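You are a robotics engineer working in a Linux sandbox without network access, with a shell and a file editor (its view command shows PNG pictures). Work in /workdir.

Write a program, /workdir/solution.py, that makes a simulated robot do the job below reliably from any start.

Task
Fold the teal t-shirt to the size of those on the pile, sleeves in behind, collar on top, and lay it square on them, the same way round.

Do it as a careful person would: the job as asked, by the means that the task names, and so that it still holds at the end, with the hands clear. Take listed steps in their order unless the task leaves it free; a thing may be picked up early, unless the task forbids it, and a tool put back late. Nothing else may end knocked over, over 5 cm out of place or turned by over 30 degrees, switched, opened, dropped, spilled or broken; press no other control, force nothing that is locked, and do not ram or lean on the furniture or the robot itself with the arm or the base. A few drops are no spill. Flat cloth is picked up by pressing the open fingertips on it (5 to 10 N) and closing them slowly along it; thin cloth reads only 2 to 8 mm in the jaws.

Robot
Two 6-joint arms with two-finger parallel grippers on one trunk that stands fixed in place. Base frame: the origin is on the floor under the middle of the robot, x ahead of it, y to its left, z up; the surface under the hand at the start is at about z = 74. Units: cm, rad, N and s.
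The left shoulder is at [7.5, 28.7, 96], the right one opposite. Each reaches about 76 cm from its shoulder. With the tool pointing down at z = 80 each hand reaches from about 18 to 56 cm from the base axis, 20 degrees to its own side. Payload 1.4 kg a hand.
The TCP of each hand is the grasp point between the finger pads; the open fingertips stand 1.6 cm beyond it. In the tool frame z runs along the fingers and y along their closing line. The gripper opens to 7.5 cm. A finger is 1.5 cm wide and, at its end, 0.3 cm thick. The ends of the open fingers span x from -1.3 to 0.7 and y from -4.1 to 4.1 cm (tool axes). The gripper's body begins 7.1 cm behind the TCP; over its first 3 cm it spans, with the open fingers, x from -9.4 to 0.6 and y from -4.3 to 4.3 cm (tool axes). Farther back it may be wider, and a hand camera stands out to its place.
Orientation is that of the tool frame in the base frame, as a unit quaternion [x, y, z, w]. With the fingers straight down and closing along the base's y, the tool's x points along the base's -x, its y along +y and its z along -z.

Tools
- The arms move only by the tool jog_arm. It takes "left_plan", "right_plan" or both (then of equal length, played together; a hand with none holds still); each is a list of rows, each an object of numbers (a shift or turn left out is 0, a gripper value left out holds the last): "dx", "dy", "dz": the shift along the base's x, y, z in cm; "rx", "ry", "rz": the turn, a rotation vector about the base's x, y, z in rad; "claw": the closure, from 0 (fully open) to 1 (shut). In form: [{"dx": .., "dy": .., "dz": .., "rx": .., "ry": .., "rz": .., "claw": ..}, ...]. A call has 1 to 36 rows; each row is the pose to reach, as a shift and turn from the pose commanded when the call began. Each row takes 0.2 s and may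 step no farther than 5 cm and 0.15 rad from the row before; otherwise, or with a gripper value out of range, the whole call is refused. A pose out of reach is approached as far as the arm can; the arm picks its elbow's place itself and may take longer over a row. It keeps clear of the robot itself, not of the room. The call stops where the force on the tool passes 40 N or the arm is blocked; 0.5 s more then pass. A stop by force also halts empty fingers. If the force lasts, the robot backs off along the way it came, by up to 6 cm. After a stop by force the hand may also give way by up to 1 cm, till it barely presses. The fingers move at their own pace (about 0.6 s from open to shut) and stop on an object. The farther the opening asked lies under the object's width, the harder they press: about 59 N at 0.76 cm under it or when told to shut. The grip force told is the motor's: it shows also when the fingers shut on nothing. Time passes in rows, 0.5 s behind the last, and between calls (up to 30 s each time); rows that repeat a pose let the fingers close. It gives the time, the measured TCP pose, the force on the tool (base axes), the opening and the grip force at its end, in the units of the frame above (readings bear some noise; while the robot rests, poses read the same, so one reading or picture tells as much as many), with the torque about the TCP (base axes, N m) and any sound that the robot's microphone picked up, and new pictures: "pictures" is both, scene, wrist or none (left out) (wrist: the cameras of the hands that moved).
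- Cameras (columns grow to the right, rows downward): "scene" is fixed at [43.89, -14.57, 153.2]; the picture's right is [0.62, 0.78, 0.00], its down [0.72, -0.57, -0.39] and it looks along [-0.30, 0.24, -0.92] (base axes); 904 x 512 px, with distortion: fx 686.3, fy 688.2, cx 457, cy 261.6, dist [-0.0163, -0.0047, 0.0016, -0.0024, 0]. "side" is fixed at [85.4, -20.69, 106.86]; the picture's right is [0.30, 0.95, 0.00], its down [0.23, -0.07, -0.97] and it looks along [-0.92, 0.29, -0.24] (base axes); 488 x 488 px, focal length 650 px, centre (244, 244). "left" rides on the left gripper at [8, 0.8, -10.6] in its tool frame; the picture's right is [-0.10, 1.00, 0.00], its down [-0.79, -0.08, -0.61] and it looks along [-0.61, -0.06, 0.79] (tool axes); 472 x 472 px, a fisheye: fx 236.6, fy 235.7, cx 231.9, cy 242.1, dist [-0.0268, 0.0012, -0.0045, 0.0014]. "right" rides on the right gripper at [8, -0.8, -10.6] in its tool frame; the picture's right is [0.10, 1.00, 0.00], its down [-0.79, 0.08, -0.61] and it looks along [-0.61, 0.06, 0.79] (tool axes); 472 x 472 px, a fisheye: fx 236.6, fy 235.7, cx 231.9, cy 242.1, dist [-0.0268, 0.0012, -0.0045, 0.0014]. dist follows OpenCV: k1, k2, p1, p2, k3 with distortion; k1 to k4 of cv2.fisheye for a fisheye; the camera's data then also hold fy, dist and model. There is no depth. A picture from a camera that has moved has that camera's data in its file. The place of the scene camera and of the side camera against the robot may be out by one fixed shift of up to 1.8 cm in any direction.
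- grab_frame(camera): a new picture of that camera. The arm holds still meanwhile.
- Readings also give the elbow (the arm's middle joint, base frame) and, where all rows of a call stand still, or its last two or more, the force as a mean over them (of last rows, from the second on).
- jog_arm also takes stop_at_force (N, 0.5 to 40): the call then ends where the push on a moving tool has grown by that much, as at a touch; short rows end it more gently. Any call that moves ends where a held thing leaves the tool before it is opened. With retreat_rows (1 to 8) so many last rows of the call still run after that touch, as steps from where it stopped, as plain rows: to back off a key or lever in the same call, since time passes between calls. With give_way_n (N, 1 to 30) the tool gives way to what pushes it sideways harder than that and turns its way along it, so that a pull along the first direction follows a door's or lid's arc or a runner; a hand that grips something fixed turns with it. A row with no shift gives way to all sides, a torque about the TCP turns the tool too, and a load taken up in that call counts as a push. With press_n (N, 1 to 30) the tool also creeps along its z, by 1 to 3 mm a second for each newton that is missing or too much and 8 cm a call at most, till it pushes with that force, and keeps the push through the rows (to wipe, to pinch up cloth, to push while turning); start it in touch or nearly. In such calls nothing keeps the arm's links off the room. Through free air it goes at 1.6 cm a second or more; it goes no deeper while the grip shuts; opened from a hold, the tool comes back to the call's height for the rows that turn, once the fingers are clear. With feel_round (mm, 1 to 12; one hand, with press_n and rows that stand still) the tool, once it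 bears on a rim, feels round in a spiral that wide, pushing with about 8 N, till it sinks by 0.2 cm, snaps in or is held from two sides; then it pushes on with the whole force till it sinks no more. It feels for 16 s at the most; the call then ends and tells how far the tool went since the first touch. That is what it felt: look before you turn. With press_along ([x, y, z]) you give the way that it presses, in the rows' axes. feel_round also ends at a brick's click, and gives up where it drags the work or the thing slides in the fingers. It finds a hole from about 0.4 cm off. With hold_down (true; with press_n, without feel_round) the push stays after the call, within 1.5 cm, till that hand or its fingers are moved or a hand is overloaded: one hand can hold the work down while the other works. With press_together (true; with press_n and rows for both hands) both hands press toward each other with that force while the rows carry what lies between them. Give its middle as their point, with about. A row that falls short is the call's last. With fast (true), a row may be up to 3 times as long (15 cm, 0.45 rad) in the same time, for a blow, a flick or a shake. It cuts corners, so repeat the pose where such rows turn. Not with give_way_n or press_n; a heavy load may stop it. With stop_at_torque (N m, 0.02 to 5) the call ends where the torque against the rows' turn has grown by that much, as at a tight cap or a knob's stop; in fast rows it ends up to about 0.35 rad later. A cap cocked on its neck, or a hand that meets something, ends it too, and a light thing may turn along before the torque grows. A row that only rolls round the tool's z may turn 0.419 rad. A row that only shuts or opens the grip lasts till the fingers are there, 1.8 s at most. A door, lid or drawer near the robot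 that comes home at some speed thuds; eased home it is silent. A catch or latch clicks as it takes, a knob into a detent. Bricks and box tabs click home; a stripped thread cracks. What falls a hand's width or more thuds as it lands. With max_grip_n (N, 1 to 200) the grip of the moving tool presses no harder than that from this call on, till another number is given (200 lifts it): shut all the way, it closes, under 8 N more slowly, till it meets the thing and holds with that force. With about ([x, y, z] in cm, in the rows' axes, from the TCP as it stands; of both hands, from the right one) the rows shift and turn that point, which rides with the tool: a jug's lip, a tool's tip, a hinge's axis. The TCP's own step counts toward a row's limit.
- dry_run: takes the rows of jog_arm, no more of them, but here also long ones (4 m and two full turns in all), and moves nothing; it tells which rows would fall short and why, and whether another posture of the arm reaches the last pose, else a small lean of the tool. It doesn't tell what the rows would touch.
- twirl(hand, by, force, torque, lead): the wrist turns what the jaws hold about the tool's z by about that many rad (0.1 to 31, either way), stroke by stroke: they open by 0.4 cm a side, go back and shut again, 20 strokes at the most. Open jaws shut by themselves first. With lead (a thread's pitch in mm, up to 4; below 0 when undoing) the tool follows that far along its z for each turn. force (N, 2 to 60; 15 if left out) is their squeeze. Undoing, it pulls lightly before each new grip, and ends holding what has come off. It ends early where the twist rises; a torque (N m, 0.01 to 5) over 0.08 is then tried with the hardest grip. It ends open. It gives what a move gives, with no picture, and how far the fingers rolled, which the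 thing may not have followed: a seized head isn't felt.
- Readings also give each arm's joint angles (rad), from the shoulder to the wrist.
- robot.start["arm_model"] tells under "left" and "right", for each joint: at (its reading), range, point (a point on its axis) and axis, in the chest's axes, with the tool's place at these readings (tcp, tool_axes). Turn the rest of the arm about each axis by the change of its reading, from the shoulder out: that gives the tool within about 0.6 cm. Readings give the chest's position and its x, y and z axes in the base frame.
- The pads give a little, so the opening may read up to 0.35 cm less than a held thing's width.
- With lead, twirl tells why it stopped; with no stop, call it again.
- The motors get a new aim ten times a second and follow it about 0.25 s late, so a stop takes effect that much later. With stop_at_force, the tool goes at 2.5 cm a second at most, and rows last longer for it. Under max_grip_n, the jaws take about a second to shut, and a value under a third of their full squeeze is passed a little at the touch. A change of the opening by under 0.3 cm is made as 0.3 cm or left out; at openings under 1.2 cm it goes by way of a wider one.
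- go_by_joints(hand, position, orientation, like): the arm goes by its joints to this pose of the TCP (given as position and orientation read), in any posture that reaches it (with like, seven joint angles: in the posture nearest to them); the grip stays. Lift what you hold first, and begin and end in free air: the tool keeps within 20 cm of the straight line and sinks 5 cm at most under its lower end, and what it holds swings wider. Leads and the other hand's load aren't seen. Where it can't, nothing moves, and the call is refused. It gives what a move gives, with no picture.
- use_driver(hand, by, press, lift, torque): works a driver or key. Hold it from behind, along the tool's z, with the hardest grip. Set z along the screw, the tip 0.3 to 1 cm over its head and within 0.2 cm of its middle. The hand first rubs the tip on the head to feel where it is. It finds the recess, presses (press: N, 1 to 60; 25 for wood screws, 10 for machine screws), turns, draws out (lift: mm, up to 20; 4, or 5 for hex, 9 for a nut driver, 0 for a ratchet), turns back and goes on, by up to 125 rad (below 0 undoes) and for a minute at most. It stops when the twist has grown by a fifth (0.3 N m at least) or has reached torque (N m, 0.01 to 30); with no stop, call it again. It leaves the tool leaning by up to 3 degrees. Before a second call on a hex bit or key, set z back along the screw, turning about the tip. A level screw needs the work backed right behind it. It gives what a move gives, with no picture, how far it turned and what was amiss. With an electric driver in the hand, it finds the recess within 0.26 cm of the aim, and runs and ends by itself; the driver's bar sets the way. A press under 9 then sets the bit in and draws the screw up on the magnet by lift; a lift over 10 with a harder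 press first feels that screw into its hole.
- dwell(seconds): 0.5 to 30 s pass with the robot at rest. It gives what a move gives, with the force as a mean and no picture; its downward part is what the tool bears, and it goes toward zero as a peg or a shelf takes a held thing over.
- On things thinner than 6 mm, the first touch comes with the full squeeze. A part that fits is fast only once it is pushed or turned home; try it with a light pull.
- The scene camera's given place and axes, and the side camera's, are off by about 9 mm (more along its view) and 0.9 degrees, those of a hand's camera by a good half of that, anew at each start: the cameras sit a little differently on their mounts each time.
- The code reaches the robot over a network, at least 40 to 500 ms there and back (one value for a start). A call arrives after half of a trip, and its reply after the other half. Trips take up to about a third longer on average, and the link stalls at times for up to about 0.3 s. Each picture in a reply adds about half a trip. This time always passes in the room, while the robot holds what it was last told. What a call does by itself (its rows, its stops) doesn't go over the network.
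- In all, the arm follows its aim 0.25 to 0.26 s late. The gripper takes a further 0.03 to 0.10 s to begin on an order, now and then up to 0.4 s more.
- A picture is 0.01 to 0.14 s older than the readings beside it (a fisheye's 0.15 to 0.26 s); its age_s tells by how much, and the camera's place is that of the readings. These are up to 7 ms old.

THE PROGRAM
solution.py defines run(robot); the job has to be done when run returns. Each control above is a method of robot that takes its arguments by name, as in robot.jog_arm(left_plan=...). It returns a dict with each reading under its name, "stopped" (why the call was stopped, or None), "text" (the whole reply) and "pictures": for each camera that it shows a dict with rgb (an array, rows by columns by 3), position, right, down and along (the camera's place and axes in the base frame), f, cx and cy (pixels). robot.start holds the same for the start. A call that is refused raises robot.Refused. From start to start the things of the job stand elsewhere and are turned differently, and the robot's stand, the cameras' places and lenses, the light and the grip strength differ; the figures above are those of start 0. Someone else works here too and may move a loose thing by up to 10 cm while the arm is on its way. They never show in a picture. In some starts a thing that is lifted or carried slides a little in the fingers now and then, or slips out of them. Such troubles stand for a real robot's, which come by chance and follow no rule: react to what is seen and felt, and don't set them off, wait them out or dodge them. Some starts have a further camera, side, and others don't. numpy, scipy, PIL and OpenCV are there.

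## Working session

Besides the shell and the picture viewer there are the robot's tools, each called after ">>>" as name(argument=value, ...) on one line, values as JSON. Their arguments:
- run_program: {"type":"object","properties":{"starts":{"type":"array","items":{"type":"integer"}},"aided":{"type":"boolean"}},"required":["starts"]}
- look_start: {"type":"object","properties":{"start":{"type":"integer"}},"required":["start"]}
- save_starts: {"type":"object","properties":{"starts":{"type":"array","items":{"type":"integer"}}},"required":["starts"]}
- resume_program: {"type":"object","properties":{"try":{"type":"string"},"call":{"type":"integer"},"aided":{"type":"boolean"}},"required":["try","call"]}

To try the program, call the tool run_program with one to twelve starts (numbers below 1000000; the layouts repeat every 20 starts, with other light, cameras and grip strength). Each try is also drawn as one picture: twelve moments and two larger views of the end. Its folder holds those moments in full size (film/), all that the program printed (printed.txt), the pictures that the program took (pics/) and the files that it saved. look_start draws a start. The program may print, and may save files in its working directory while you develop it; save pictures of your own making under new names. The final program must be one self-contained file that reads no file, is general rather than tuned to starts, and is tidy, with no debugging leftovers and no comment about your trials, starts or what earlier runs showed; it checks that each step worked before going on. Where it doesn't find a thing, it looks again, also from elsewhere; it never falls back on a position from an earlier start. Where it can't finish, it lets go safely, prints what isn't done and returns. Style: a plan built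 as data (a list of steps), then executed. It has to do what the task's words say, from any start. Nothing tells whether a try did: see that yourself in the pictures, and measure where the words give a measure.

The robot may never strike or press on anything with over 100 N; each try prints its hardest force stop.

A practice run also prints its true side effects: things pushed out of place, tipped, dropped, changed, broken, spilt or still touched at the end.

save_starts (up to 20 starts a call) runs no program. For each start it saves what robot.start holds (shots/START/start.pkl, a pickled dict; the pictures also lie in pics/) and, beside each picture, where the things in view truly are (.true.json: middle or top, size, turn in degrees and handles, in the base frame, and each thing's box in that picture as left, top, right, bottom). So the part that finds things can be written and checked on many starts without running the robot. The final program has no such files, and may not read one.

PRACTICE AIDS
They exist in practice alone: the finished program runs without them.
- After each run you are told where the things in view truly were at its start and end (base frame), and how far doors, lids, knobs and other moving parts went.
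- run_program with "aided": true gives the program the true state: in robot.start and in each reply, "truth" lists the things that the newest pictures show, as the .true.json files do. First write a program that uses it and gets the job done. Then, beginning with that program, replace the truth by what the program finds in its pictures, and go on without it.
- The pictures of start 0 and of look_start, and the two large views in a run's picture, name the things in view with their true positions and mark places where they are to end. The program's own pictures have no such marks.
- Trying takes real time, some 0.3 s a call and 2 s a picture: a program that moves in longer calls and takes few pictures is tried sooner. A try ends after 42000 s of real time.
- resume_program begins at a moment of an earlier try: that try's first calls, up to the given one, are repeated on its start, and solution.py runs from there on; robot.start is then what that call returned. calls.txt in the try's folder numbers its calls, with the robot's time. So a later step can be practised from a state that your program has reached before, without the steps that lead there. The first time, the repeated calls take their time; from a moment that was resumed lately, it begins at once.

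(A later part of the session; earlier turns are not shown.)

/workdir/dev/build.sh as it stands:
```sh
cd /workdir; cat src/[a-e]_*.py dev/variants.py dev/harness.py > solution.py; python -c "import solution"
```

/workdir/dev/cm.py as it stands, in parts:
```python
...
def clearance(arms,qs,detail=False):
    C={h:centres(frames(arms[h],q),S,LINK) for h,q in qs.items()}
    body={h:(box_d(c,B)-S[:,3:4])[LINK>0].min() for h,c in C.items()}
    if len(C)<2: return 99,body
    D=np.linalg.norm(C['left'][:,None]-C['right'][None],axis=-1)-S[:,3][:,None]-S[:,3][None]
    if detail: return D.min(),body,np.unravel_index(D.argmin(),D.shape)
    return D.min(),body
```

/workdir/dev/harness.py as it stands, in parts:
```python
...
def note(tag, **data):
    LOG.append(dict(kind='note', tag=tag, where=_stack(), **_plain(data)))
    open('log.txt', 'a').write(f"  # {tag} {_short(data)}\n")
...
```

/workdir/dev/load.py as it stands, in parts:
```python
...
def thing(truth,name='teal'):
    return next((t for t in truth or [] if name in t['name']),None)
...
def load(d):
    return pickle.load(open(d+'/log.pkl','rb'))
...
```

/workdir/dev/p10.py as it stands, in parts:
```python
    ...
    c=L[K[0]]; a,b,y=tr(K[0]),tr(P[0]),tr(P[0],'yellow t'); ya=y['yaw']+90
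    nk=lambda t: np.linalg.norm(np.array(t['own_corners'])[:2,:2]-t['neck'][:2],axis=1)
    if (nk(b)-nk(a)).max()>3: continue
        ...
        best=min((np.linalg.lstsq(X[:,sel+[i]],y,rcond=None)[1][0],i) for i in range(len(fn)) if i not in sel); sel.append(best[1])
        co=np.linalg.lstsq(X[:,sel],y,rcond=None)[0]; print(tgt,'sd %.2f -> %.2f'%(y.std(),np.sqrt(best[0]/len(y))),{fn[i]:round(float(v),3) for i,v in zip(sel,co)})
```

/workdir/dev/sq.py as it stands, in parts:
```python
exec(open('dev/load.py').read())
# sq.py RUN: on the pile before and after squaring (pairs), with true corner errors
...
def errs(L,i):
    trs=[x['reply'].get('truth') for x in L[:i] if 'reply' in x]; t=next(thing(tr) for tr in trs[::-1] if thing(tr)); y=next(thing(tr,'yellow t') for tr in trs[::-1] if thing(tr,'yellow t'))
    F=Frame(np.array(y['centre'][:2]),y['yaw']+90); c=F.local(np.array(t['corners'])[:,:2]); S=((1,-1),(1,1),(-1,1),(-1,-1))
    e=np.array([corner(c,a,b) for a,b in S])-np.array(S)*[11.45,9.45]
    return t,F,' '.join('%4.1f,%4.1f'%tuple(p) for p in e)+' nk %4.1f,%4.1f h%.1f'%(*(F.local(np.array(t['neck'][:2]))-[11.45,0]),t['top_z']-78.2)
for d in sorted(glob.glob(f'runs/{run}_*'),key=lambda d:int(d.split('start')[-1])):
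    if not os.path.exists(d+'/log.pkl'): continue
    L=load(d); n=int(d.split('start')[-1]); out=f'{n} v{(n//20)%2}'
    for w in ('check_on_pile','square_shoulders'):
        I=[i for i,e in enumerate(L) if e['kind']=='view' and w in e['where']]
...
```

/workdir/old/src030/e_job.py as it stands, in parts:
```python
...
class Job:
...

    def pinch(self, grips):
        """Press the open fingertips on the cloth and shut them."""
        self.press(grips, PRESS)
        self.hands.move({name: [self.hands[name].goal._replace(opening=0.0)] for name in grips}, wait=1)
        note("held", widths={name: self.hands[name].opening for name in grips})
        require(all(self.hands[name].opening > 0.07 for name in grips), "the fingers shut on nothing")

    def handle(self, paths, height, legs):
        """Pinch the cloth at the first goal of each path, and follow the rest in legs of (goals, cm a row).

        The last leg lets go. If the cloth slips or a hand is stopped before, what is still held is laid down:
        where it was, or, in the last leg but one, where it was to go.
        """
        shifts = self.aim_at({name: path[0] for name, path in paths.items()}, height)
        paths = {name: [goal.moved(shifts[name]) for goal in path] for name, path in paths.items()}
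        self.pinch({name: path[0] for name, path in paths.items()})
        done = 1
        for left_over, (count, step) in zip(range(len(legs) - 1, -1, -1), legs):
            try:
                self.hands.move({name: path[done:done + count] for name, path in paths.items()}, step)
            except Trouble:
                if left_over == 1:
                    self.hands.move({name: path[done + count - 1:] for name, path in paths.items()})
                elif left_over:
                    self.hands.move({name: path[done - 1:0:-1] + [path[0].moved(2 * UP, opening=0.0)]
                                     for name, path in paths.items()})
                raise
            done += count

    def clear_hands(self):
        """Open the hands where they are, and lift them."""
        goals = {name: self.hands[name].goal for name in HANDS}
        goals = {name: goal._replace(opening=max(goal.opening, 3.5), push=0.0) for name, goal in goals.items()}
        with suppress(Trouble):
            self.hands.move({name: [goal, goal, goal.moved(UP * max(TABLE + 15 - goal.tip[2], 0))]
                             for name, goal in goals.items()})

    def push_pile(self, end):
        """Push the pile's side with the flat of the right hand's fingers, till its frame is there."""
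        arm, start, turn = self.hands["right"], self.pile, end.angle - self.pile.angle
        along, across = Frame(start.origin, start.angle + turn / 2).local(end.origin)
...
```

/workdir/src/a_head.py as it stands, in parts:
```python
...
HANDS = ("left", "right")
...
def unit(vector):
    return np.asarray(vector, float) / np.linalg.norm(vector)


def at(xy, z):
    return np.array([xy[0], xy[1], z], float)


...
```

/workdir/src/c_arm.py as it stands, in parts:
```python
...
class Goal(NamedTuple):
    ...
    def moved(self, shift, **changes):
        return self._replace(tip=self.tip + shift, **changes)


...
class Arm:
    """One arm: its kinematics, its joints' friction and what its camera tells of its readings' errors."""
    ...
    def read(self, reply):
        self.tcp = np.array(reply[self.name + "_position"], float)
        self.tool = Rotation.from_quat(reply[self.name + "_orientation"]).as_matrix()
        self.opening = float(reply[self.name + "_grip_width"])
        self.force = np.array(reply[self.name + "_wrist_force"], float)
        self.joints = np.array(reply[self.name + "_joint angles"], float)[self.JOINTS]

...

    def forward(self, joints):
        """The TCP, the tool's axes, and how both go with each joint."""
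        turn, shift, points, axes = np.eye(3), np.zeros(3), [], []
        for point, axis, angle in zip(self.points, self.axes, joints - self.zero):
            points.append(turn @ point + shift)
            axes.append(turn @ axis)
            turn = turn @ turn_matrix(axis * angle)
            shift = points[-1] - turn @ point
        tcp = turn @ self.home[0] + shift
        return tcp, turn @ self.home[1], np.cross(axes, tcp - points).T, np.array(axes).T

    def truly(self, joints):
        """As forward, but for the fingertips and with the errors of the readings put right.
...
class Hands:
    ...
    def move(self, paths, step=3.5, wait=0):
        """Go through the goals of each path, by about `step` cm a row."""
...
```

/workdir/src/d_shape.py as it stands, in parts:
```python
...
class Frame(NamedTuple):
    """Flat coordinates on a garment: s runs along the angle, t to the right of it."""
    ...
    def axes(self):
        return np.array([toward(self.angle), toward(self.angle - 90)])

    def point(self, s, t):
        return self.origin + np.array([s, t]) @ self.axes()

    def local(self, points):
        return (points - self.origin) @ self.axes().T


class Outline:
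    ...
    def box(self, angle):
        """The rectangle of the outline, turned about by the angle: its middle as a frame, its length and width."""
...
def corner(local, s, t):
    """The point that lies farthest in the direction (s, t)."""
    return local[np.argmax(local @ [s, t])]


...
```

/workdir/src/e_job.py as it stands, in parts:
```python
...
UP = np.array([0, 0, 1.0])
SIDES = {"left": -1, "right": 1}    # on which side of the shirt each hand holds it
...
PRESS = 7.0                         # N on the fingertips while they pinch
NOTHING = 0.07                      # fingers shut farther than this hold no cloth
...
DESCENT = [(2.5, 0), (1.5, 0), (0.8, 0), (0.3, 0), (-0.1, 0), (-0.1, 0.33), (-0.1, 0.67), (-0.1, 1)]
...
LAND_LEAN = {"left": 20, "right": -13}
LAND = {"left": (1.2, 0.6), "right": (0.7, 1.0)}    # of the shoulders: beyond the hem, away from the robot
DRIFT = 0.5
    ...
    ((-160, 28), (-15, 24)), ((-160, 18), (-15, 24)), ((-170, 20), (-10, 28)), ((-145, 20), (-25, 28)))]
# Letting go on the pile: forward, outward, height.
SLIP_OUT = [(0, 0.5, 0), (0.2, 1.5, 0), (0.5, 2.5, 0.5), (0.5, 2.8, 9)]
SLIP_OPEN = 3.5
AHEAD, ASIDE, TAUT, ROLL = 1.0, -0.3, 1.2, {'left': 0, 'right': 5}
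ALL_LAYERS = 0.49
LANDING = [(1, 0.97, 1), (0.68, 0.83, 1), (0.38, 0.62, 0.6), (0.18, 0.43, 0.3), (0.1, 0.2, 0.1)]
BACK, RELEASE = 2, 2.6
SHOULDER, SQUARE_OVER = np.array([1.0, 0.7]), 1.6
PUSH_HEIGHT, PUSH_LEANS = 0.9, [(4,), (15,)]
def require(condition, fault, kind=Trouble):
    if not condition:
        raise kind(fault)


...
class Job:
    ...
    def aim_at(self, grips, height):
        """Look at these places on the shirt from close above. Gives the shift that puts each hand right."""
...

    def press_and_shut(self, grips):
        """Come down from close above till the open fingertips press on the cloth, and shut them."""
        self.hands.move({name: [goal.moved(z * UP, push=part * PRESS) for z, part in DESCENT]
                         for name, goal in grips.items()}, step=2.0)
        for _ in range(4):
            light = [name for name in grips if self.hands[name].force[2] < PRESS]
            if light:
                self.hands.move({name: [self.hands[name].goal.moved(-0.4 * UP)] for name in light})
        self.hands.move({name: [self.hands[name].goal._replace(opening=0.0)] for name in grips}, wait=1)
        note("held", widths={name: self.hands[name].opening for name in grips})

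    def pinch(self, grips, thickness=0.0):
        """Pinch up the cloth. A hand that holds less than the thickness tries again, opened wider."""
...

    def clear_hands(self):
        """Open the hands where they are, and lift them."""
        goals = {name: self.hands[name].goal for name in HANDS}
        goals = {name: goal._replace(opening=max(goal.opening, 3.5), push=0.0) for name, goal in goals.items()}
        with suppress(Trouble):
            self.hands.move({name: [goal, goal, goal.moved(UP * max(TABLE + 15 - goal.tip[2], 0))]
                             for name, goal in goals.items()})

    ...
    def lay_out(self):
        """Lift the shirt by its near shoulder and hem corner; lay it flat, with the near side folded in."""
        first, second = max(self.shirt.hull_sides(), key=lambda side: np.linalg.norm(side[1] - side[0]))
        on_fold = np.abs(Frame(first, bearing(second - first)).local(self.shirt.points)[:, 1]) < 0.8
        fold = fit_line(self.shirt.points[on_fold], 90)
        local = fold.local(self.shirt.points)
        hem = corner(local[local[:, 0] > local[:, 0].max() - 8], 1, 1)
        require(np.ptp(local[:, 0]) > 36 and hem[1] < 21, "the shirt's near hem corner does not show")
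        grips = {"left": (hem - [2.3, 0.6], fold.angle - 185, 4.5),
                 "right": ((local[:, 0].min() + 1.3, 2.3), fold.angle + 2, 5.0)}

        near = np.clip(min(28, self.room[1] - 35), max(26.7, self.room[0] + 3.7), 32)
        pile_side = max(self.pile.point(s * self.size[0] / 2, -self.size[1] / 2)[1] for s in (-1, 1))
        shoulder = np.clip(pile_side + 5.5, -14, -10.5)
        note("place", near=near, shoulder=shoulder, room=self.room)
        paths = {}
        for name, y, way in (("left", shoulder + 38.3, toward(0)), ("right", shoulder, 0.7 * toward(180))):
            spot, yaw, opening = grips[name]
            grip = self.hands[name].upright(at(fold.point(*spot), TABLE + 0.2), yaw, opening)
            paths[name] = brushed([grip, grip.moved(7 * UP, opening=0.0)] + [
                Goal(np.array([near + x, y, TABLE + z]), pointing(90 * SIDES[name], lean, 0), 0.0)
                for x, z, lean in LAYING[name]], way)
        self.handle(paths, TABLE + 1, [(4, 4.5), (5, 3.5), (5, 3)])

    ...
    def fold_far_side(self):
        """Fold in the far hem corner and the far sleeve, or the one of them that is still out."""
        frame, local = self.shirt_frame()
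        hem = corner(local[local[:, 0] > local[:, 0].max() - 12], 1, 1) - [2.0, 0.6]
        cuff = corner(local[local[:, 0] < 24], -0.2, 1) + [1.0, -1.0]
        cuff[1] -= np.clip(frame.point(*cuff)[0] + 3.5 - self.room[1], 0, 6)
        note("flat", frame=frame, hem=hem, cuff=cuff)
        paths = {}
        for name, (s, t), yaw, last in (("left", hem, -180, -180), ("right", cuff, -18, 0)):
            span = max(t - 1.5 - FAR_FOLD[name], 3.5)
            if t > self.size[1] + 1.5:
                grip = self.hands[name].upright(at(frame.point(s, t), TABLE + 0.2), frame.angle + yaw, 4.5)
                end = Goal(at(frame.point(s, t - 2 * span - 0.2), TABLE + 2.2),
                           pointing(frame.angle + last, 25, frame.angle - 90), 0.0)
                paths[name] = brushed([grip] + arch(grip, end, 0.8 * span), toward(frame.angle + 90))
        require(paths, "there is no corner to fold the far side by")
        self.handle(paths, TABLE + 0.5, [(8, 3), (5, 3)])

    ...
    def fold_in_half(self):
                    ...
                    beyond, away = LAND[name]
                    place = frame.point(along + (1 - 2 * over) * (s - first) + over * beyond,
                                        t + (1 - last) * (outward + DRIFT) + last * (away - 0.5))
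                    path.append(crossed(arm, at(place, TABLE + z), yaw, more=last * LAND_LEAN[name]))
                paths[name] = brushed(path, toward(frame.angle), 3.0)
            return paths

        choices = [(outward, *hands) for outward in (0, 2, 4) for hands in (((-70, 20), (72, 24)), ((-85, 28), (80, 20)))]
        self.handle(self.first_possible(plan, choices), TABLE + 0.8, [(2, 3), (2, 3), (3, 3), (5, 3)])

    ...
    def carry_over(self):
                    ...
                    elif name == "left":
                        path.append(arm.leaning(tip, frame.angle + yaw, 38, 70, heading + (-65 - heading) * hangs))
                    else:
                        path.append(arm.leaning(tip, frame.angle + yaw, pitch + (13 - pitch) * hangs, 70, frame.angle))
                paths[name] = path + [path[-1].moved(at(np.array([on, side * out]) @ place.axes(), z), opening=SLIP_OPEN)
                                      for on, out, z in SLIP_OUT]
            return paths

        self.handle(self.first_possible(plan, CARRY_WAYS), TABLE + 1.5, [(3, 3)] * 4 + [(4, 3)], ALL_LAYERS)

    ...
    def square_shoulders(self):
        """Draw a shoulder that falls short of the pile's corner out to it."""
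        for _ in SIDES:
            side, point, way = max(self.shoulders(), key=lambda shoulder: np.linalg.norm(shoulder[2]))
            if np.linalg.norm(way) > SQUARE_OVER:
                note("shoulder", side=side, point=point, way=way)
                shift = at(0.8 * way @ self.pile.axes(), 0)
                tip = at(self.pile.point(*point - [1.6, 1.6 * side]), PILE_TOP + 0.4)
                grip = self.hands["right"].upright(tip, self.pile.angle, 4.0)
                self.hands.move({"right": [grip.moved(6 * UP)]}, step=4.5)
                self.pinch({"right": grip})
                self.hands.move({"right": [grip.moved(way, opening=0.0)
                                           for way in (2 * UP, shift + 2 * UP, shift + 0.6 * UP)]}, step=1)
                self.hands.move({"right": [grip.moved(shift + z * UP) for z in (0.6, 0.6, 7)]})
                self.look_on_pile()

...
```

```bash
cd /workdir && cat > dev/p11.py <<'E'
exec(open('dev/load.py').read())
# misses of the hands during the carry against the true landing errors
def quad(t,ang):
    F=Frame(np.array(t['centre'][:2]),ang); c=F.local(np.array(t['corners'])[:,:2]); return np.array([F.point(*corner(c,a,b)) for a,b in((1,-1),(1,1),(-1,1),(-1,-1))])
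R=[]
for run in sys.argv[1:]:
  for d in sorted(glob.glob(f'runs/{run}_*'),key=lambda d:int(d.split('start')[-1])):
    L=load(d); K=[i for i,e in enumerate(L) if e.get('tag')=='carry']; P=[i for i,e in enumerate(L) if e['kind']=='view' and 'check_on_pile' in e['where']]
    H=[i for i,e in enumerate(L) if e.get('tag')=='held' and 'carry' in e['where']]
    if not P or not H: continue
    tr=lambda i,n='teal': next(thing(x['reply'].get('truth'),n) for x in L[:i][::-1] if 'reply' in x and thing(x['reply'].get('truth'),n))
    c=L[K[0]]; a,b,y=tr(K[0]),tr(P[0]),tr(P[0],'yellow t'); ya=y['yaw']+90
    nk=lambda t: np.linalg.norm(np.array(t['own_corners'])[:2,:2]-t['neck'][:2],axis=1)
    if (nk(b)-nk(a)).max()>3.7: continue
    M=[e for e in L[H[-1]:P[0]] if e.get('tag')=='miss' and 'carry' in e['where']]
    if len(M)<5: continue
    F=Frame(np.array(y['centre'][:2]),ya); box=Frame(np.array(c['box'][0]),c['box'][1]); Pa,Pb=quad(a,90),quad(b,ya)
    pm=[e for e in L[:H[0]] if e.get('tag')=='miss'][-1]
    loc=lambda m,h,F=F: np.r_[F.axes()@m[h][:2],m[h][2]]
    ha,hb=box.local(np.array(a['own_corners'])[:2,:2]),F.local(np.array(b['own_corners'])[:2,:2])
    na,nb=box.local(np.array(a['neck'][:2])),F.local(np.array(b['neck'][:2]))
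    R.append([int(run),int(d[-4:]),loc(pm,'left',box)[1],loc(pm,'right',box)[1],loc(M[0],'left',box)[1],loc(M[0],'right',box)[1],*loc(M[3],'left'),*loc(M[3],'right'),*F.local(np.array(c['pile'][0])),*F.local(Pb[:2].mean(0)),*F.local(Pb[2:].mean(0)),(hb-ha)[:,1].mean(),(nb-na)[1],na[1],ya,c['pile'][0][0],c['spots']['left'][1]/2+c['spots']['right'][1]/2])
R=np.array(R); names='run n pinL pinR liftL liftR Ls Lt Lz Rs Rt Rz piles pilet Fs Ft Bs Bt dhem dneck neck0 ya px spots'.split()
print(names)
for r in R[-36:]: print(int(r[0]),int(r[1]),r[2:4],r[4:6],r[6:9],r[9:12],r[12:14],'F',r[14:16],'B',r[16:18],r[18:21],r[21:])
np.set_printoptions(precision=2)
for run in sorted(set(R[:,0])):
    m=R[:,0]==run; R[m,2:]-=R[m,2:].mean(0)
fn=[n for n in names[2:] if n not in ('Fs','Ft','Bs','Bt','dhem','dneck')]; X=R[:,[names.index(n) for n in fn]]
for tgt in ('Ft','Bt','dhem','dneck','Fs','Bs'):
    y=R[:,names.index(tgt)]; sel=[]
    for _ in range(4):
        best=min((np.linalg.lstsq(X[:,sel+[i]],y,rcond=None)[1][0],i) for i in range(len(fn)) if i not in sel); sel.append(best[1])
        co=np.linalg.lstsq(X[:,sel],y,rcond=None)[0]; print(tgt,'sd %.2f -> %.2f'%(y.std(),np.sqrt(best[0]/len(y))),{fn[i]:round(float(v),3) for i,v in zip(sel,co)})
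E
python dev/p11.py 026 027 029 030 031
```

```text
['run', 'n', 'pinL', 'pinR', 'liftL', 'liftR', 'Ls', 'Lt', 'Lz', 'Rs', 'Rt', 'Rz', 'piles', 'pilet', 'Fs', 'Ft', 'Bs', 'Bt', 'dhem', 'dneck', 'neck0', 'ya', 'px', 'spots']
27 4174 [ 0.7 -1.2] [ 1.6 -2.3] [-1.   1.6  1.3] [-0.5 -2.3 -0.3] [-0.3 -0.1] F [10.  -1.3] B [-11.   0.] [-0.3 -1.9  2.5] [20.  40.5  0.1]
27 4195 [ 1.  -1.3] [ 2.  -2.7] [-1.2  2.5  1.2] [-0.8 -2.8 -0.7] [-0.6  0. ] F [9.9 1.5] B [-11.8   0.3] [ 0.3 -1.3  3.3] [12.  39.5  0.4]
27 4216 [ 0.7 -1.4] [ 2.  -2.3] [-1.   2.   1.6] [-0.2 -2.4 -0.1] [-0.3  0. ] F [10.   1.2] B [-10.5   1. ] [0.2 0.  2.9] [ 6.  36.4  0.2]
27 4238 [ 0.6 -1.5] [ 2.3 -2.4] [-0.9  1.8  1.2] [-0.1 -2.  -0.2] [-0.4  0.1] F [11.3 -0.8] B [-10.6   0.4] [-0.4 -2.   1.3] [16.  40.6  0.1]
27 4271 [ 0.4 -1.7] [ 2.  -2.6] [-1.3  2.   1.4] [ 0.  -2.6 -0.3] [-0.2 -0.1] F [ 9.8 -1.4] B [-10.7  -0.6] [-0.6 -3.   2.8] [23.  44.7  0.2]
27 4287 [ 0.4 -0.9] [ 1.9 -2.1] [-0.7  1.5  1.1] [-1.3 -2.2 -0.6] [-0.4 -0.1] F [10.1 -0.1] B [-11.5   2.7] [ 2.6 -1.4  2.5] [ 3.  31.   0.1]
27 4300 [ 0.6 -1.4] [ 1.9 -2.4] [-1.1  1.9  1.3] [-0.6 -2.7 -0.4] [-0.3 -0.2] F [10.4  0.1] B [-10.5  -0.4] [-1.1 -1.9  3.1] [21.  44.6  0.3]
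29 4403 [ 0.6 -1.5] [ 2.  -2.4] [-0.8  2.   1.3] [-0.5 -2.2 -0.2] [-0.4  0. ] F [10.6 -0.6] B [-10.2  -1.2] [-0.6 -1.6  1.8] [23.  48.2  0.2]
29 4432 [ 0.8 -1.1] [ 1.8 -2.2] [-1.3  2.2  1. ] [-1.2 -2.4 -0.9] [-0.3  0.1] F [ 9.2 -1.2] B [-9.5 -0.3] [-0.3 -3.   0.8] [ 9.  39.2  0. ]
29 4445 [ 0.9 -1. ] [ 1.8 -2.1] [-0.6  1.9  1.3] [-0.1 -1.7 -0.2] [-0.5 -0.2] F [10.9 -0.8] B [-9.7  0.7] [-1.  -2.3  2.8] [-2.  35.5  0.1]
29 4509 [ 0.7 -1.5] [ 1.7 -2.5] [-1.   1.7  1. ] [-0.7 -2.2 -0.6] [-0.2 -0.1] F [11.  -1.6] B [-9.8 -0.9] [-0.9 -2.4  1.1] [24.  44.4  0.1]
29 4526 [ 0.9 -1.8] [ 2.7 -2.7] [-1.   2.2  1.9] [ 0.2 -2.8 -0. ] [-0.2 -0.2] F [12.1  1.1] B [-9.3 -0.7] [-0.5 -0.1  3.3] [19.  42.8  0.3]
29 4562 [ 1.  -1.2] [ 1.8 -2.6] [-1.   2.   1.6] [-0.4 -2.2 -0.4] [-0.3 -0.2] F [10.4 -0.1] B [-10.7   0.9] [ 0.  -0.4  1.6] [15.  40.1  0.2]
29 4598 [ 0.8 -1. ] [ 1.9 -2.1] [-1.5  1.7  0.7] [-0.8 -2.1 -0.8] [-0.6  0. ] F [10.7 -0.2] B [-10.3  -0.1] [-0.3 -0.8  2.5] [16.  40.4  0.3]
29 4611 [ 0.7 -1.6] [ 2.  -2.1] [-0.8  1.1  1.3] [-0.3 -2.3 -0.6] [-0.2 -0.2] F [11.3 -2.8] B [-9.5 -1.7] [-1.3 -1.8 -0. ] [23.  44.4  0.1]
29 4635 [ 1.1 -1.4] [ 2.3 -2.5] [-1.   2.1  1.1] [-0.7 -2.2 -0.8] [-0.7  0.1] F [10.3 -1. ] B [-10.2   0.4] [-0.4 -2.7  2.9] [ 7.  39.4  0.2]
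30 4647 [ 0.6 -1.4] [ 2.1 -2.5] [-0.9  1.8  1. ] [-0.9 -1.8 -0.4] [-0.3 -0.2] F [10.1 -0.8] B [-11.3   1.2] [-0.2 -2.2  2.9] [ 2.  31.   0.2]
30 4663 [ 0.5 -1.6] [ 2.  -2.3] [-1.1  1.8  1.2] [-0.6 -2.5 -0.4] [-0.2 -0.1] F [10.4 -0.6] B [-10.5  -0. ] [ 0.1 -2.   1.9] [25.  48.3  0.6]
30 4705 [ 0.5 -1.7] [ 1.9 -2.8] [-1.2  2.5  1.1] [-1.  -2.1 -0.7] [-0.4 -0.1] F [9.8 0.1] B [-10.1   1.8] [-0.1 -1.5  2.7] [-2.  35.6  0.5]
30 4720 [ 1.  -1.6] [ 1.9 -2.8] [-1.4  2.1  1.2] [-0.5 -2.8 -0.3] [-0.3 -0.3] F [10.8 -1.2] B [-10.6  -0.1] [-1.  -2.1  2.9] [21.  44.8 -0. ]
30 4788 [ 0.8 -1.1] [ 2.1 -2.7] [-1.1  2.   1.1] [-1.  -2.6 -0.8] [-0.2 -0.2] F [10.8 -1.4] B [-10.4   1.2] [-0.6 -1.8  1.4] [11.  39.4  0.4]
30 4810 [ 0.9 -1.9] [ 2.4 -2.9] [-1.4  2.   1.4] [-0.8 -3.5 -0.7] [-0.4 -0. ] F [ 9.9 -2.1] B [-10.6  -0. ] [-1.5 -3.5  1.6] [20.  41.   0.1]
30 4834 [ 0.4 -1.9] [ 2.2 -2.8] [-1.1  2.4  1.4] [-0.9 -2.8 -0.6] [-0.3 -0.1] F [11.4  2.4] B [-9.4 -0.4] [1.  0.8 3.5] [20.  40.4  0.3]
30 4856 [ 0.9 -1.5] [ 2.4 -2.5] [-1.4  2.6  1.2] [-0.4 -2.2 -0.1] [-0.4  0.1] F [10.8 -0.1] B [-10.5   1.1] [-0.3 -0.2  2.3] [ 1.  36.2 -0.8]
30 4877 [ 0.9 -1. ] [ 2.  -2.5] [-1.4  2.2  1.4] [-1.1 -2.9 -0.8] [-0.2 -0.2] F [10.7 -0.4] B [-10.    0.1] [ 0.3 -0.6  1. ] [12.  36.5  0.2]
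31 4882 [ 0.8 -1.2] [ 2.1 -2.6] [-1.2  2.2  1.4] [-0.9 -2.3 -0.8] [-0.3 -0.1] F [ 9.8 -0.8] B [-10.4  -0.8] [-0.5 -2.6  2.4] [15.  40.   0.1]
31 4906 [ 1.1 -1.5] [ 2.2 -3. ] [-1.   1.9  1.4] [-1.  -2.8 -0.8] [-0.5  0.1] F [10.7  0.7] B [-11.4  -0.5] [-0.8 -1.   2.9] [19.  42.7 -0.1]
31 4929 [ 1.2 -1.8] [ 2.1 -3. ] [-1.7  2.2  1.4] [-0.6 -3.4 -0.5] [-0.3 -0.2] F [ 9.7 -0.1] B [-9.5  0.1] [-0.5 -0.8  2. ] [24.  44.4 -0.4]
31 4951 [ 1.1 -1.7] [ 2.2 -3.1] [-0.9  1.8  1.3] [-0.6 -3.  -0.7] [-0.2 -0.1] F [10.5 -1.7] B [-10.2  -0.3] [-1.3 -2.5  1.4] [25.  44.5 -0.4]
31 4973 [ 2. -1.] [ 2.2 -3.1] [-1.2  1.8  1.1] [-0.5 -2.8 -0.5] [-0.2 -0.3] F [11.4 -0.7] B [-9.6 -1.2] [0.  0.7 1.9] [21.  43.4 -0.9]
31 4995 [ 1.3 -1.6] [ 2.2 -3. ] [-1.6  2.8  1.3] [-0.5 -2.8 -0.5] [-0.8  0.1] F [10.2 -0.7] B [-9.5 -0.6] [-1.  -2.7  2.8] [ 8.  39.2 -0.2]
31 5018 [ 0.6 -1.9] [ 2.1 -2.5] [-1.2  2.   1.3] [-0.1 -2.3 -0.3] [-0.5  0.1] F [10.1  0.7] B [-10.3   0.6] [0.7 0.3 1.8] [20.  40.6 -0.5]
31 5039 [ 0.9 -1.3] [ 1.9 -2.3] [-1.3  1.8  1.3] [-0.8 -2.7 -0.6] [-0.2 -0.1] F [10.7 -1.5] B [-9.7 -0.8] [ 0.2 -2.2  1.6] [19.  41.6  0.1]
31 5043 [ 0.7 -2.4] [ 2.4 -3.3] [-1.4  2.5  1.6] [-0.5 -3.6 -0.4] [-0.1 -0. ] F [11.   4.2] B [-9.3  2. ] [2.8 3.8 1.9] [23.  48.6  0.2]
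31 5092 [ 0.7 -1.4] [ 2.  -2.8] [-1.6  3.1  1.5] [-0.6 -2.7 -0.4] [-0.3  0. ] F [10.2  0.5] B [-9.9  0.2] [ 0.3 -0.9  2. ] [ 7.  39.3 -0.3]
31 5101 [ 1.1 -1.3] [ 2.3 -2.9] [-1.2  2.6  1.3] [-0.6 -2.5 -0.7] [-0.3 -0.2] F [10.8 -3.5] B [-8.3 -0.9] [-2.7 -4.9  1. ] [ 4.  35.6  0.1]
Ft sd 1.21 -> 1.11 {'neck0': 0.605}
Ft sd 1.21 -> 1.05 {'neck0': 0.524, 'pinR': -1.248}
Ft sd 1.21 -> 1.03 {'neck0': 0.427, 'pinR': -1.13, 'Lt': 0.816}
Ft sd 1.21 -> 1.00 {'neck0': 0.487, 'pinR': -1.482, 'Lt': 0.783, 'Rs': -0.751}
Bt sd 0.87 -> 0.73 {'ya': -0.059}
Bt sd 0.87 -> 0.71 {'ya': -0.07, 'pinR': -0.701}
Bt sd 0.87 -> 0.70 {'ya': -0.068, 'pinR': -0.514, 'pinL': -0.472}
Bt sd 0.87 -> 0.69 {'ya': -0.077, 'pinR': -0.233, 'pinL': -0.773, 'Rt': -0.477}
dhem sd 0.86 -> 0.84 {'pinL': -0.713}
dhem sd 0.86 -> 0.83 {'pinL': -0.673, 'Rs': -0.459}
dhem sd 0.86 -> 0.80 {'pinL': -0.485, 'Rs': -1.521, 'Rz': 1.84}
dhem sd 0.86 -> 0.79 {'pinL': -0.52, 'Rs': -1.728, 'Rz': 1.739, 'Lz': 0.746}
dneck sd 1.34 -> 1.31 {'pinR': -1.087}
dneck sd 1.34 -> 1.29 {'pinR': -1.041, 'piles': 1.896}
dneck sd 1.34 -> 1.27 {'pinR': -1.169, 'piles': 1.898, 'spots': -0.965}
dneck sd 1.34 -> 1.26 {'pinR': -1.034, 'piles': 2.563, 'spots': -1.112, 'neck0': 0.25}
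Fs sd 0.57 -> 0.52 {'liftL': 1.101}
Fs sd 0.57 -> 0.49 {'liftL': 1.193, 'piles': 1.239}
Fs sd 0.57 -> 0.47 {'liftL': 1.176, 'piles': 1.202, 'Ls': 0.662}
Fs sd 0.57 -> 0.45 {'liftL': 1.017, 'piles': 1.259, 'Ls': 0.791, 'pinL': 0.539}
Bs sd 0.55 -> 0.53 {'Rs': 0.453}
Bs sd 0.55 -> 0.51 {'Rs': 0.469, 'piles': 1.017}
Bs sd 0.55 -> 0.50 {'Rs': 0.577, 'piles': 1.323, 'ya': -0.017}
Bs sd 0.55 -> 0.48 {'Rs': 1.196, 'piles': 1.419, 'ya': -0.019, 'Rz': -1.057}
```

```bash
cd /workdir && cat > dev/cl.py <<'E'
exec(open('dev/load.py').read())
import cm
np.set_printoptions(precision=1)
start=pickle.load(open('shots/4/start.pkl','rb')); arms={h:Arm(h,start) for h in HANDS}
for run in sys.argv[1:]:
  for d in sorted(glob.glob(f'runs/{run}*'),key=lambda d:int(d.split('start')[-1])):
    L=load(d); out=[]
    for e in L:
        if e['kind']=='jog_arm' and ('carry_over/handle/move' in e['where']):
            qs={h:np.array(e['reply'][h+'_joint angles'])[Arm.JOINTS] for h in HANDS}
            D,body,(i,j)=cm.clearance(arms,qs,True); out.append('%.1f(%d,%d) b%.1f'%(D,cm.LINK[i],cm.LINK[j],body['right']))
    c=next((e for e in L if e.get('tag')=='carry'),None)
    if c: print(d[5:8],d[-4:],np.round(c['pile'][0]),round(c['pile'][1]),' | '.join(out),sum(e.get('tag')=='short' for e in L))
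print(cm.B)
E
python dev/cl.py 030 031; python - <<'E'
exec(open('/workdir/dev/load.py').read())
for w in ('lay_out','fold_far','fold_in_half'):
    A=[]
    for d in glob.glob('runs/03[01]_*'):
        M=[e for e in load(d) if e.get('tag')=='miss' and w in e['where'] and e['where'].endswith('handle')]
        if 'left' in M[-2] and 'right' in M[-2]: A.append(np.r_[M[-2]['left'],M[-2]['right']])
    print(w,np.mean(A,0),np.std(A,0))
E
```

```text
030 4647 [ 31. -31.] 1 8.4(4,1) b16.3 | 2.1(4,0) b5.9 | 6.3(4,0) b5.7 | 6.3(4,4) b3.1 | 12.8(2,0) b10.4 0
030 4663 [ 48. -23.] 24 6.8(4,2) b15.7 | 8.1(4,4) b15.6 | 8.0(4,4) b16.1 | 7.6(4,4) b16.6 | 15.4(4,1) b16.1 0
030 4692 [ 39. -29.] 10 7.1(4,4) b15.7 | 8.5(4,0) b7.9 | 9.9(4,4) b10.3 | 9.0(4,4) b9.4 | 15.9(2,1) b13.2 0
030 4705 [ 36. -28.] -2 7.6(4,3) b15.9 | 8.7(4,0) b6.0 | 9.3(4,4) b8.1 | 7.2(4,4) b5.9 | 14.4(2,1) b9.0 0
030 4720 [ 45. -27.] 21 6.9(4,3) b15.6 | 7.8(4,0) b14.4 | 8.0(4,4) b14.5 | 7.9(4,4) b16.2 | 15.5(4,1) b15.8 0
030 4741 [ 36. -28.] 5 7.8(4,4) b15.8 | 7.1(4,0) b5.8 | 8.8(4,4) b8.1 | 8.8(4,4) b5.5 | 16.5(2,1) b9.8 0
030 4764 [ 37. -28.] 1 9.0(4,4) b15.8 | 8.3(4,0) b6.2 | 8.1(4,4) b9.6 | 7.8(4,4) b7.1 | 15.3(4,4) b10.9 0
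030 4788 [ 39. -27.] 11 9.8(4,4) b16.2 | 7.2(4,0) b10.5 | 8.0(4,4) b12.3 | 7.8(4,4) b11.7 | 16.0(4,1) b15.3 0
030 4810 [ 41. -29.] 21 6.6(4,4) b15.7 | 5.3(4,0) b13.4 | 8.1(4,4) b12.1 | 8.0(4,4) b12.7 | 16.2(3,1) b15.7 0
030 4834 [ 40. -29.] 21 8.1(4,1) b15.8 | 2.6(4,0) b14.1 | 6.7(4,4) b13.3 | 6.4(4,4) b13.5 | 14.0(4,1) b15.8 0
030 4856 [ 36. -27.] 1 6.7(4,4) b15.6 | 7.0(4,4) b5.1 | 6.8(4,4) b8.1 | 6.2(4,4) b5.7 | 13.9(4,4) b9.4 0
030 4877 [ 37. -29.] 11 8.9(4,4) b15.8 | 4.2(4,0) b8.4 | 8.5(4,4) b9.7 | 8.3(4,4) b7.2 | 13.7(2,0) b11.5 0
031 4882 [ 40. -29.] 15 7.0(4,3) b15.8 | 7.3(4,0) b9.9 | 8.9(4,4) b11.3 | 8.6(4,4) b11.0 | 15.9(4,4) b14.5 0
031 4906 [ 43. -28.] 19 6.3(4,3) b15.8 | 8.3(4,0) b12.7 | 8.2(4,4) b13.3 | 8.3(4,4) b14.1 | 16.4(4,1) b15.7 0
031 4929 [ 44. -27.] 24 5.9(4,4) b15.7 | 8.7(4,4) b15.5 | 8.5(4,4) b15.9 | 8.3(4,4) b16.5 | 16.7(4,4) b16.0 0
031 4951 [ 45. -26.] 26 7.1(4,3) b15.8 | 7.1(4,4) b15.5 | 6.8(4,4) b16.0 | 6.7(4,4) b16.5 | 15.3(4,1) b16.1 0
031 4973 [ 43. -27.] 21 8.1(4,4) b15.6 | 7.6(4,4) b13.6 | 7.1(4,4) b15.1 | 7.0(4,4) b16.3 | 14.7(4,1) b15.9 0
031 4995 [ 39. -28.] 8 6.4(4,3) b15.9 | 8.7(4,4) b8.0 | 8.5(4,4) b11.2 | 7.9(4,4) b10.5 | 15.7(2,1) b13.2 0
031 5018 [ 41. -30.] 20 6.6(4,4) b15.7 | 4.0(4,0) b12.0 | 7.3(4,4) b11.9 | 7.3(4,4) b12.3 | 15.1(4,1) b15.6 0
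031 5039 [ 42. -29.] 20 7.1(4,3) b15.7 | 5.4(4,0) b13.7 | 9.0(4,4) b12.5 | 8.9(4,4) b13.1 | 16.5(2,1) b15.7 0
031 5043 [ 49. -23.] 25 8.0(4,4) b15.7 | 8.0(4,4) b15.7 | 7.6(4,4) b16.2 | 7.3(4,4) b16.7 | 16.8(4,1) b16.2 0
031 5067 [ 31. -32.] 4 8.5(4,4) b16.0 | 2.2(4,0) b5.6 | 5.4(4,4) b3.8 | 5.4(4,4) b-0.5 | 4.9(4,4) b-0.0 | 5.6(4,4) b0.1 1
031 5092 [ 39. -28.] 6 7.3(4,3) b15.7 | 9.1(4,4) b7.8 | 8.8(4,4) b11.0 | 7.6(4,4) b10.1 | 15.5(4,4) b13.8 0
031 5101 [ 36. -27.] 4 7.5(4,3) b15.8 | 8.8(4,4) b5.6 | 8.6(4,4) b8.3 | 8.3(4,4) b6.2 | 15.6(4,4) b10.1 0
[[  0.2   0.   84.2  15.2  60.    2.9   0. ]
 [ -4.9  -0.1 110.    0.1   0.   30.    0.1]
 [  5.2  29.7  96.1   1.2   0.    0.5   5.4]
 [  5.4 -28.   94.3   1.3   2.1   5.9   2.4]
 [  7.5   0.6  91.7   2.3   0.8   1.3   0.1]]
lay_out [ 0.3 -0.4 -0.   0.1  0.2 -0.1] [0.2 0.2 0.1 0.1 0.1 0.1]
fold_far [-0.5  0.1 -0.2 -0.3  0.1 -0.2] [0.2 0.1 0.1 0.2 0.2 0.1]
fold_in_half [ 0.9  0.1 -0.  -0.7 -0.1  0.2] [0.2 0.1 0.1 0.2 0.1 0.1]
```

```bash
cd /workdir && mkdir -p old/src031 && cp src/* old/src031/ && cat > dev/ed.py <<'E'
class Ed:
    def __init__(s,p): s.p=p; s.s=open(p).read()
    def rep(s,a,b,n=1):
        assert s.s.count(a)==n,(a,s.s.count(a)); s.s=s.s.replace(a,b)
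    def cut(s,a,b,new):
        i=s.s.index(a); j=s.s.index(b,i); s.s=s.s[:i]+new+s.s[j:]
    def save(s): open(s.p,'w').write(s.s)
E
python - <<'E'
exec(open('dev/ed.py').read())
e=Ed('src/e_job.py')
e.cut("    def press_and_shut(self","    def clear_hands(self",'''    def pinch(self, grips):
        """Come down from close above till the open fingertips press on the cloth, and shut them."""
        self.hands.move({name: [goal.moved(z * UP, push=part * PRESS) for z, part in DESCENT]
                         for name, goal in grips.items()}, step=2.0)
        for _ in range(4):
            light = [name for name in grips if self.hands[name].force[2] < PRESS]
            if light:
                self.hands.move({name: [self.hands[name].goal.moved(-0.4 * UP)] for name in light})
        self.hands.move({name: [self.hands[name].goal._replace(opening=0.0)] for name in grips}, wait=1)
        note("held", widths={name: self.hands[name].opening for name in grips})
        require(all(self.hands[name].opening > NOTHING for name in grips), "the fingers shut on nothing")

    def let_go(self, paths):
        """Open the fingers, and only then follow the paths.

        The hands first stop pulling against each other: if one let go sooner, the other would drag the cloth.
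        """
        goals = {name: self.hands[name].goal for name in paths}
        if len(goals) > 1:
            line = at(unit((goals["left"].tip - goals["right"].tip)[:2]), 0)
            gaps = [self.hands[name].miss() @ line for name in HANDS]
            ease = EASE * max(gaps[1] - gaps[0], 0) / 2
            goals = {name: goal.moved(SIDES[name] * ease * line) for name, goal in goals.items()}
        self.hands.move({name: [goal, goal, goal._replace(opening=paths[name][0].opening)]
                         for name, goal in goals.items()}, wait=1)
        self.hands.move(paths, step=3)

    def handle(self, paths, height, legs):
        """Pinch the cloth at the first goal of each path, follow it in legs of (goals, cm a row), and let go.

        If the cloth slips or a hand is stopped, what is still held is laid down: where it was, or,
        in the last leg, where it was to go.
        """
        shifts = self.aim_at({name: path[0] for name, path in paths.items()}, height)
        paths = {name: [goal.moved(shifts[name]) for goal in path] for name, path in paths.items()}
        self.pinch({name: path[0] for name, path in paths.items()})
        done = 1
        for number, (count, step) in enumerate(legs, 1):
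            try:
                self.hands.move({name: path[done:done + count] for name, path in paths.items()}, step)
            except Trouble:
                self.hands.move({name: path[done + count - 1:] if number == len(legs) else
                                 path[done - 1:0:-1] + [path[0].moved(2 * UP, opening=0.0)]
                                 for name, path in paths.items()})
                raise
            done += count
        self.let_go({name: path[done:] for name, path in paths.items()})

''')
e.rep("[(4, 4.5), (5, 3.5), (5, 3)]","[(4, 4.5), (5, 3.5)]")
e.rep("[(8, 3), (5, 3)]","[(8, 3)]")
e.rep("[(2, 3), (2, 3), (3, 3), (5, 3)]","[(2, 3), (2, 3), (3, 3)]")
e.rep("[(3, 3)] * 4 + [(4, 3)], ALL_LAYERS)","[(3, 3)] * 4)")
e.rep("\nALL_LAYERS = 0.49","\nEASE = 1.0")
e.rep("AHEAD, ASIDE, TAUT, ROLL = 1.0, -0.3,","AHEAD, ASIDE, TAUT, ROLL = 0.9, 0.0,")
e.rep('{"left": (1.2, 0.6), "right": (0.7, 1.0)}','{"left": (2.0, 0.6), "right": (1.4, 1.0)}')
e.rep("np.array([1.0, 0.7]), 1.6","np.array([1.0, 0.7]), 2.2")
e.rep("""            paths = {}
            for (name, side), (yaw, lean) in zip(SIDES.items(), hands):
""","""            paths, pitch = {}, min(pitch, np.interp(place.origin[0], *CAMERA_CLEAR))
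            for (name, side), (yaw, lean) in zip(SIDES.items(), hands):
""")
e.rep("# Letting go on the pile:","CAMERA_CLEAR = (34.5, 38), (22, 48)     # at these x, a hand that leans farther meets the body with its camera\n# Letting go on the pile:")
e.rep("""                self.hands.move({"right": [grip.moved(shift + z * UP) for z in (0.6, 0.6, 7)]})
""","""                self.let_go({"right": [grip.moved(shift + 7 * UP)]})
""")
e.save()
e=Ed('src/c_arm.py')
e.rep("    def forward(self, joints):",'''    def miss(self):
        """How far the fingertips are from their goal."""
        return self.truly(self.joints)[0] - self.goal.tip

    def forward(self, joints):''')
e.save()
E
cat > dev/variants.py <<'E'

V = dict(film=())
VARIANTS = [{}, dict(EASE=0.6)]
E
sh dev/build.sh && python dev/fake.py 4880 30000 | grep -v "# miss" | grep -E "carry|tight|unreach|shirt lies|Not|While|let_go" | cut -c1-220
```

```text
The shirt lies folded on the pile.
13 jog_arm lay_out/handle/let_go/move/jog t=24.3 real=1 stop=None | l n=4 p=[30.1, 24.77, 77.41] F=[0, 0, 9] w=3.5 g=0 | r n=4 p=[30.32, -13.72, 77.2] F=[0, 0, 9] w=3.5 g=0
14 jog_arm lay_out/handle/let_go/move/jog t=26.5 real=1 stop=None | l n=7 p=[32.6, 24.78, 86.41] F=[0, 0, 9] w=3.5 g=0 | r n=7 p=[28.59, -13.7, 86.2] F=[0, 0, 9] w=3.5 g=0
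23 jog_arm fold_far_side/handle/let_go/move/jog t=44.0 real=1 stop=None | l n=4 p=[43.66, 24.52, 78.04] F=[0, 0, 9] w=3.5 g=0 | r n=4 p=[30.16, -3.99, 77.68] F=[0, 0, 9] w=3.5 g=0
24 jog_arm fold_far_side/handle/let_go/move/jog t=46.2 real=1 stop=None | l n=7 p=[41.18, 24.65, 87.02] F=[0, 0, 9] w=3.5 g=0 | r n=7 p=[27.64, -3.94, 86.66] F=[0, 0, 9] w=3.5 g=0
36 jog_arm fold_in_half/handle/let_go/move/jog t=67.7 real=2 stop=None | l n=4 p=[27.25, 9.23, 78.23] F=[0, 0, 9] w=3.0 g=0 | r n=4 p=[44.21, 6.75, 78.39] F=[0, 0, 9] w=3.0 g=0
37 jog_arm fold_in_half/handle/let_go/move/jog t=70.1 real=2 stop=None | l n=8 p=[27.32, 11.78, 87.18] F=[0, 0, 9] w=3.0 g=0 | r n=8 p=[44.32, 9.23, 87.38] F=[0, 0, 9] w=3.0 g=0
  # carry {'openings': {'left': 6.2, 'right': 6.13}, 'box': [[34.5, -0.37], 90.0], 'length': 21.25, 'width': 18.5, 'spots': {'left': [5.49, -6.85], 'right': [5.29, 6.88]}, 'pile': [[37.73, -30.05], 8.68]}
42 dry_run carry_over/first_possible/can_do t=None real=3 stop=None
43 jog_arm carry_over/handle/aim_at/move/jog t=79.7 real=3 stop=None | l n=13 p=[27.88, 5.12, 82.36] F=[0, 0, 9] w=6.199999999999999 g=0 | r n=13 p=[41.74, 4.66, 82.15] F=[0, 0, 9] w=6.1318527098003734 g=0
44 grab_frame carry_over/handle/aim_at/view t=80.0 real=3 stop=None
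45 grab_frame carry_over/handle/aim_at/view t=80.3 real=3 stop=None
46 dwell carry_over/handle/aim_at/view t=80.3 real=3 stop=None
47 grab_frame carry_over/handle/aim_at/view t=80.6 real=3 stop=None
48 dwell carry_over/handle/aim_at/view t=80.6 real=3 stop=None
49 grab_frame carry_over/handle/aim_at/view t=80.9 real=3 stop=None
50 jog_arm carry_over/handle/pinch/move/jog t=83.5 real=3 stop=None | l n=9 p=[26.6, 7.41, 75.73] F=[0, 0, 9] w=6.199999999999999 g=0 | r n=9 p=[40.2, 3.34, 75.71] F=[0, 0, 9] w=6.1318527098003734 g=0
51 jog_arm carry_over/handle/pinch/move/jog t=84.7 real=3 stop=None | l n=2 p=[26.08, 7.92, 75.73] F=[0, 0, 9] w=0.3 g=0 | r n=2 p=[41.01, 4.05, 75.71] F=[0, 0, 9] w=0.3 g=0
52 jog_arm carry_over/handle/move/jog t=87.5 real=3 stop=None | l n=10 p=[26.31, -2.44, 95.05] F=[0, 0, 9] w=0.3 g=0 | r n=10 p=[43.39, -6.1, 94.5] F=[0, 0, 9] w=0.3 g=0
53 jog_arm carry_over/handle/move/jog t=91.3 real=3 stop=None | l n=15 p=[25.4, -19.89, 98.84] F=[0, 0, 9] w=0.3 g=0 | r n=15 p=[26.36, -37.91, 98.2] F=[0, 0, 9] w=0.3 g=0
54 jog_arm carry_over/handle/move/jog t=93.5 real=3 stop=None | l n=7 p=[36.64, -19.87, 90.3] F=[0, 0, 9] w=0.3 g=0 | r n=7 p=[37.48, -37.54, 89.75] F=[0, 0, 9] w=0.3 g=0
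55 jog_arm carry_over/handle/move/jog t=95.3 real=3 stop=None | l n=5 p=[43.38, -20.13, 82.79] F=[0, 0, 9] w=0.3 g=0 | r n=5 p=[44.07, -37.17, 82.74] F=[0, 0, 9] w=0.3 g=0
56 jog_arm carry_over/handle/let_go/move/jog t=96.9 real=3 stop=None | l n=4 p=[43.38, -20.12, 82.8] F=[0, 0, 9] w=3.5 g=0 | r n=4 p=[44.06, -37.02, 82.71] F=[0, 0, 9] w=3.5 g=0
57 jog_arm carry_over/handle/let_go/move/jog t=98.9 real=3 stop=None | l n=6 p=[43.87, -17.33, 91.85] F=[0, 0, 9] w=3.5 g=0 | r n=6 p=[44.62, -40.06, 91.69] F=[0, 0, 9] w=3.5 g=0
64 jog_arm square_shoulders/let_go/move/jog t=113.8 real=4 stop=None | r n=4 p=[44.35, -22.3, 80.8] F=[0, 0, 9] w=4.0 g=0
65 jog_arm square_shoulders/let_go/move/jog t=115.4 real=4 stop=None | r n=4 p=[44.38, -22.29, 87.2] F=[0, 0, 9] w=4.0 g=0
72 jog_arm square_shoulders/let_go/move/jog t=127.7 real=4 stop=None | r n=4 p=[45.01, -22.77, 80.8] F=[0, 0, 9] w=4.0 g=0
73 jog_arm square_shoulders/let_go/move/jog t=129.3 real=4 stop=None | r n=4 p=[45.05, -22.77, 87.2] F=[0, 0, 9] w=4.0 g=0
```

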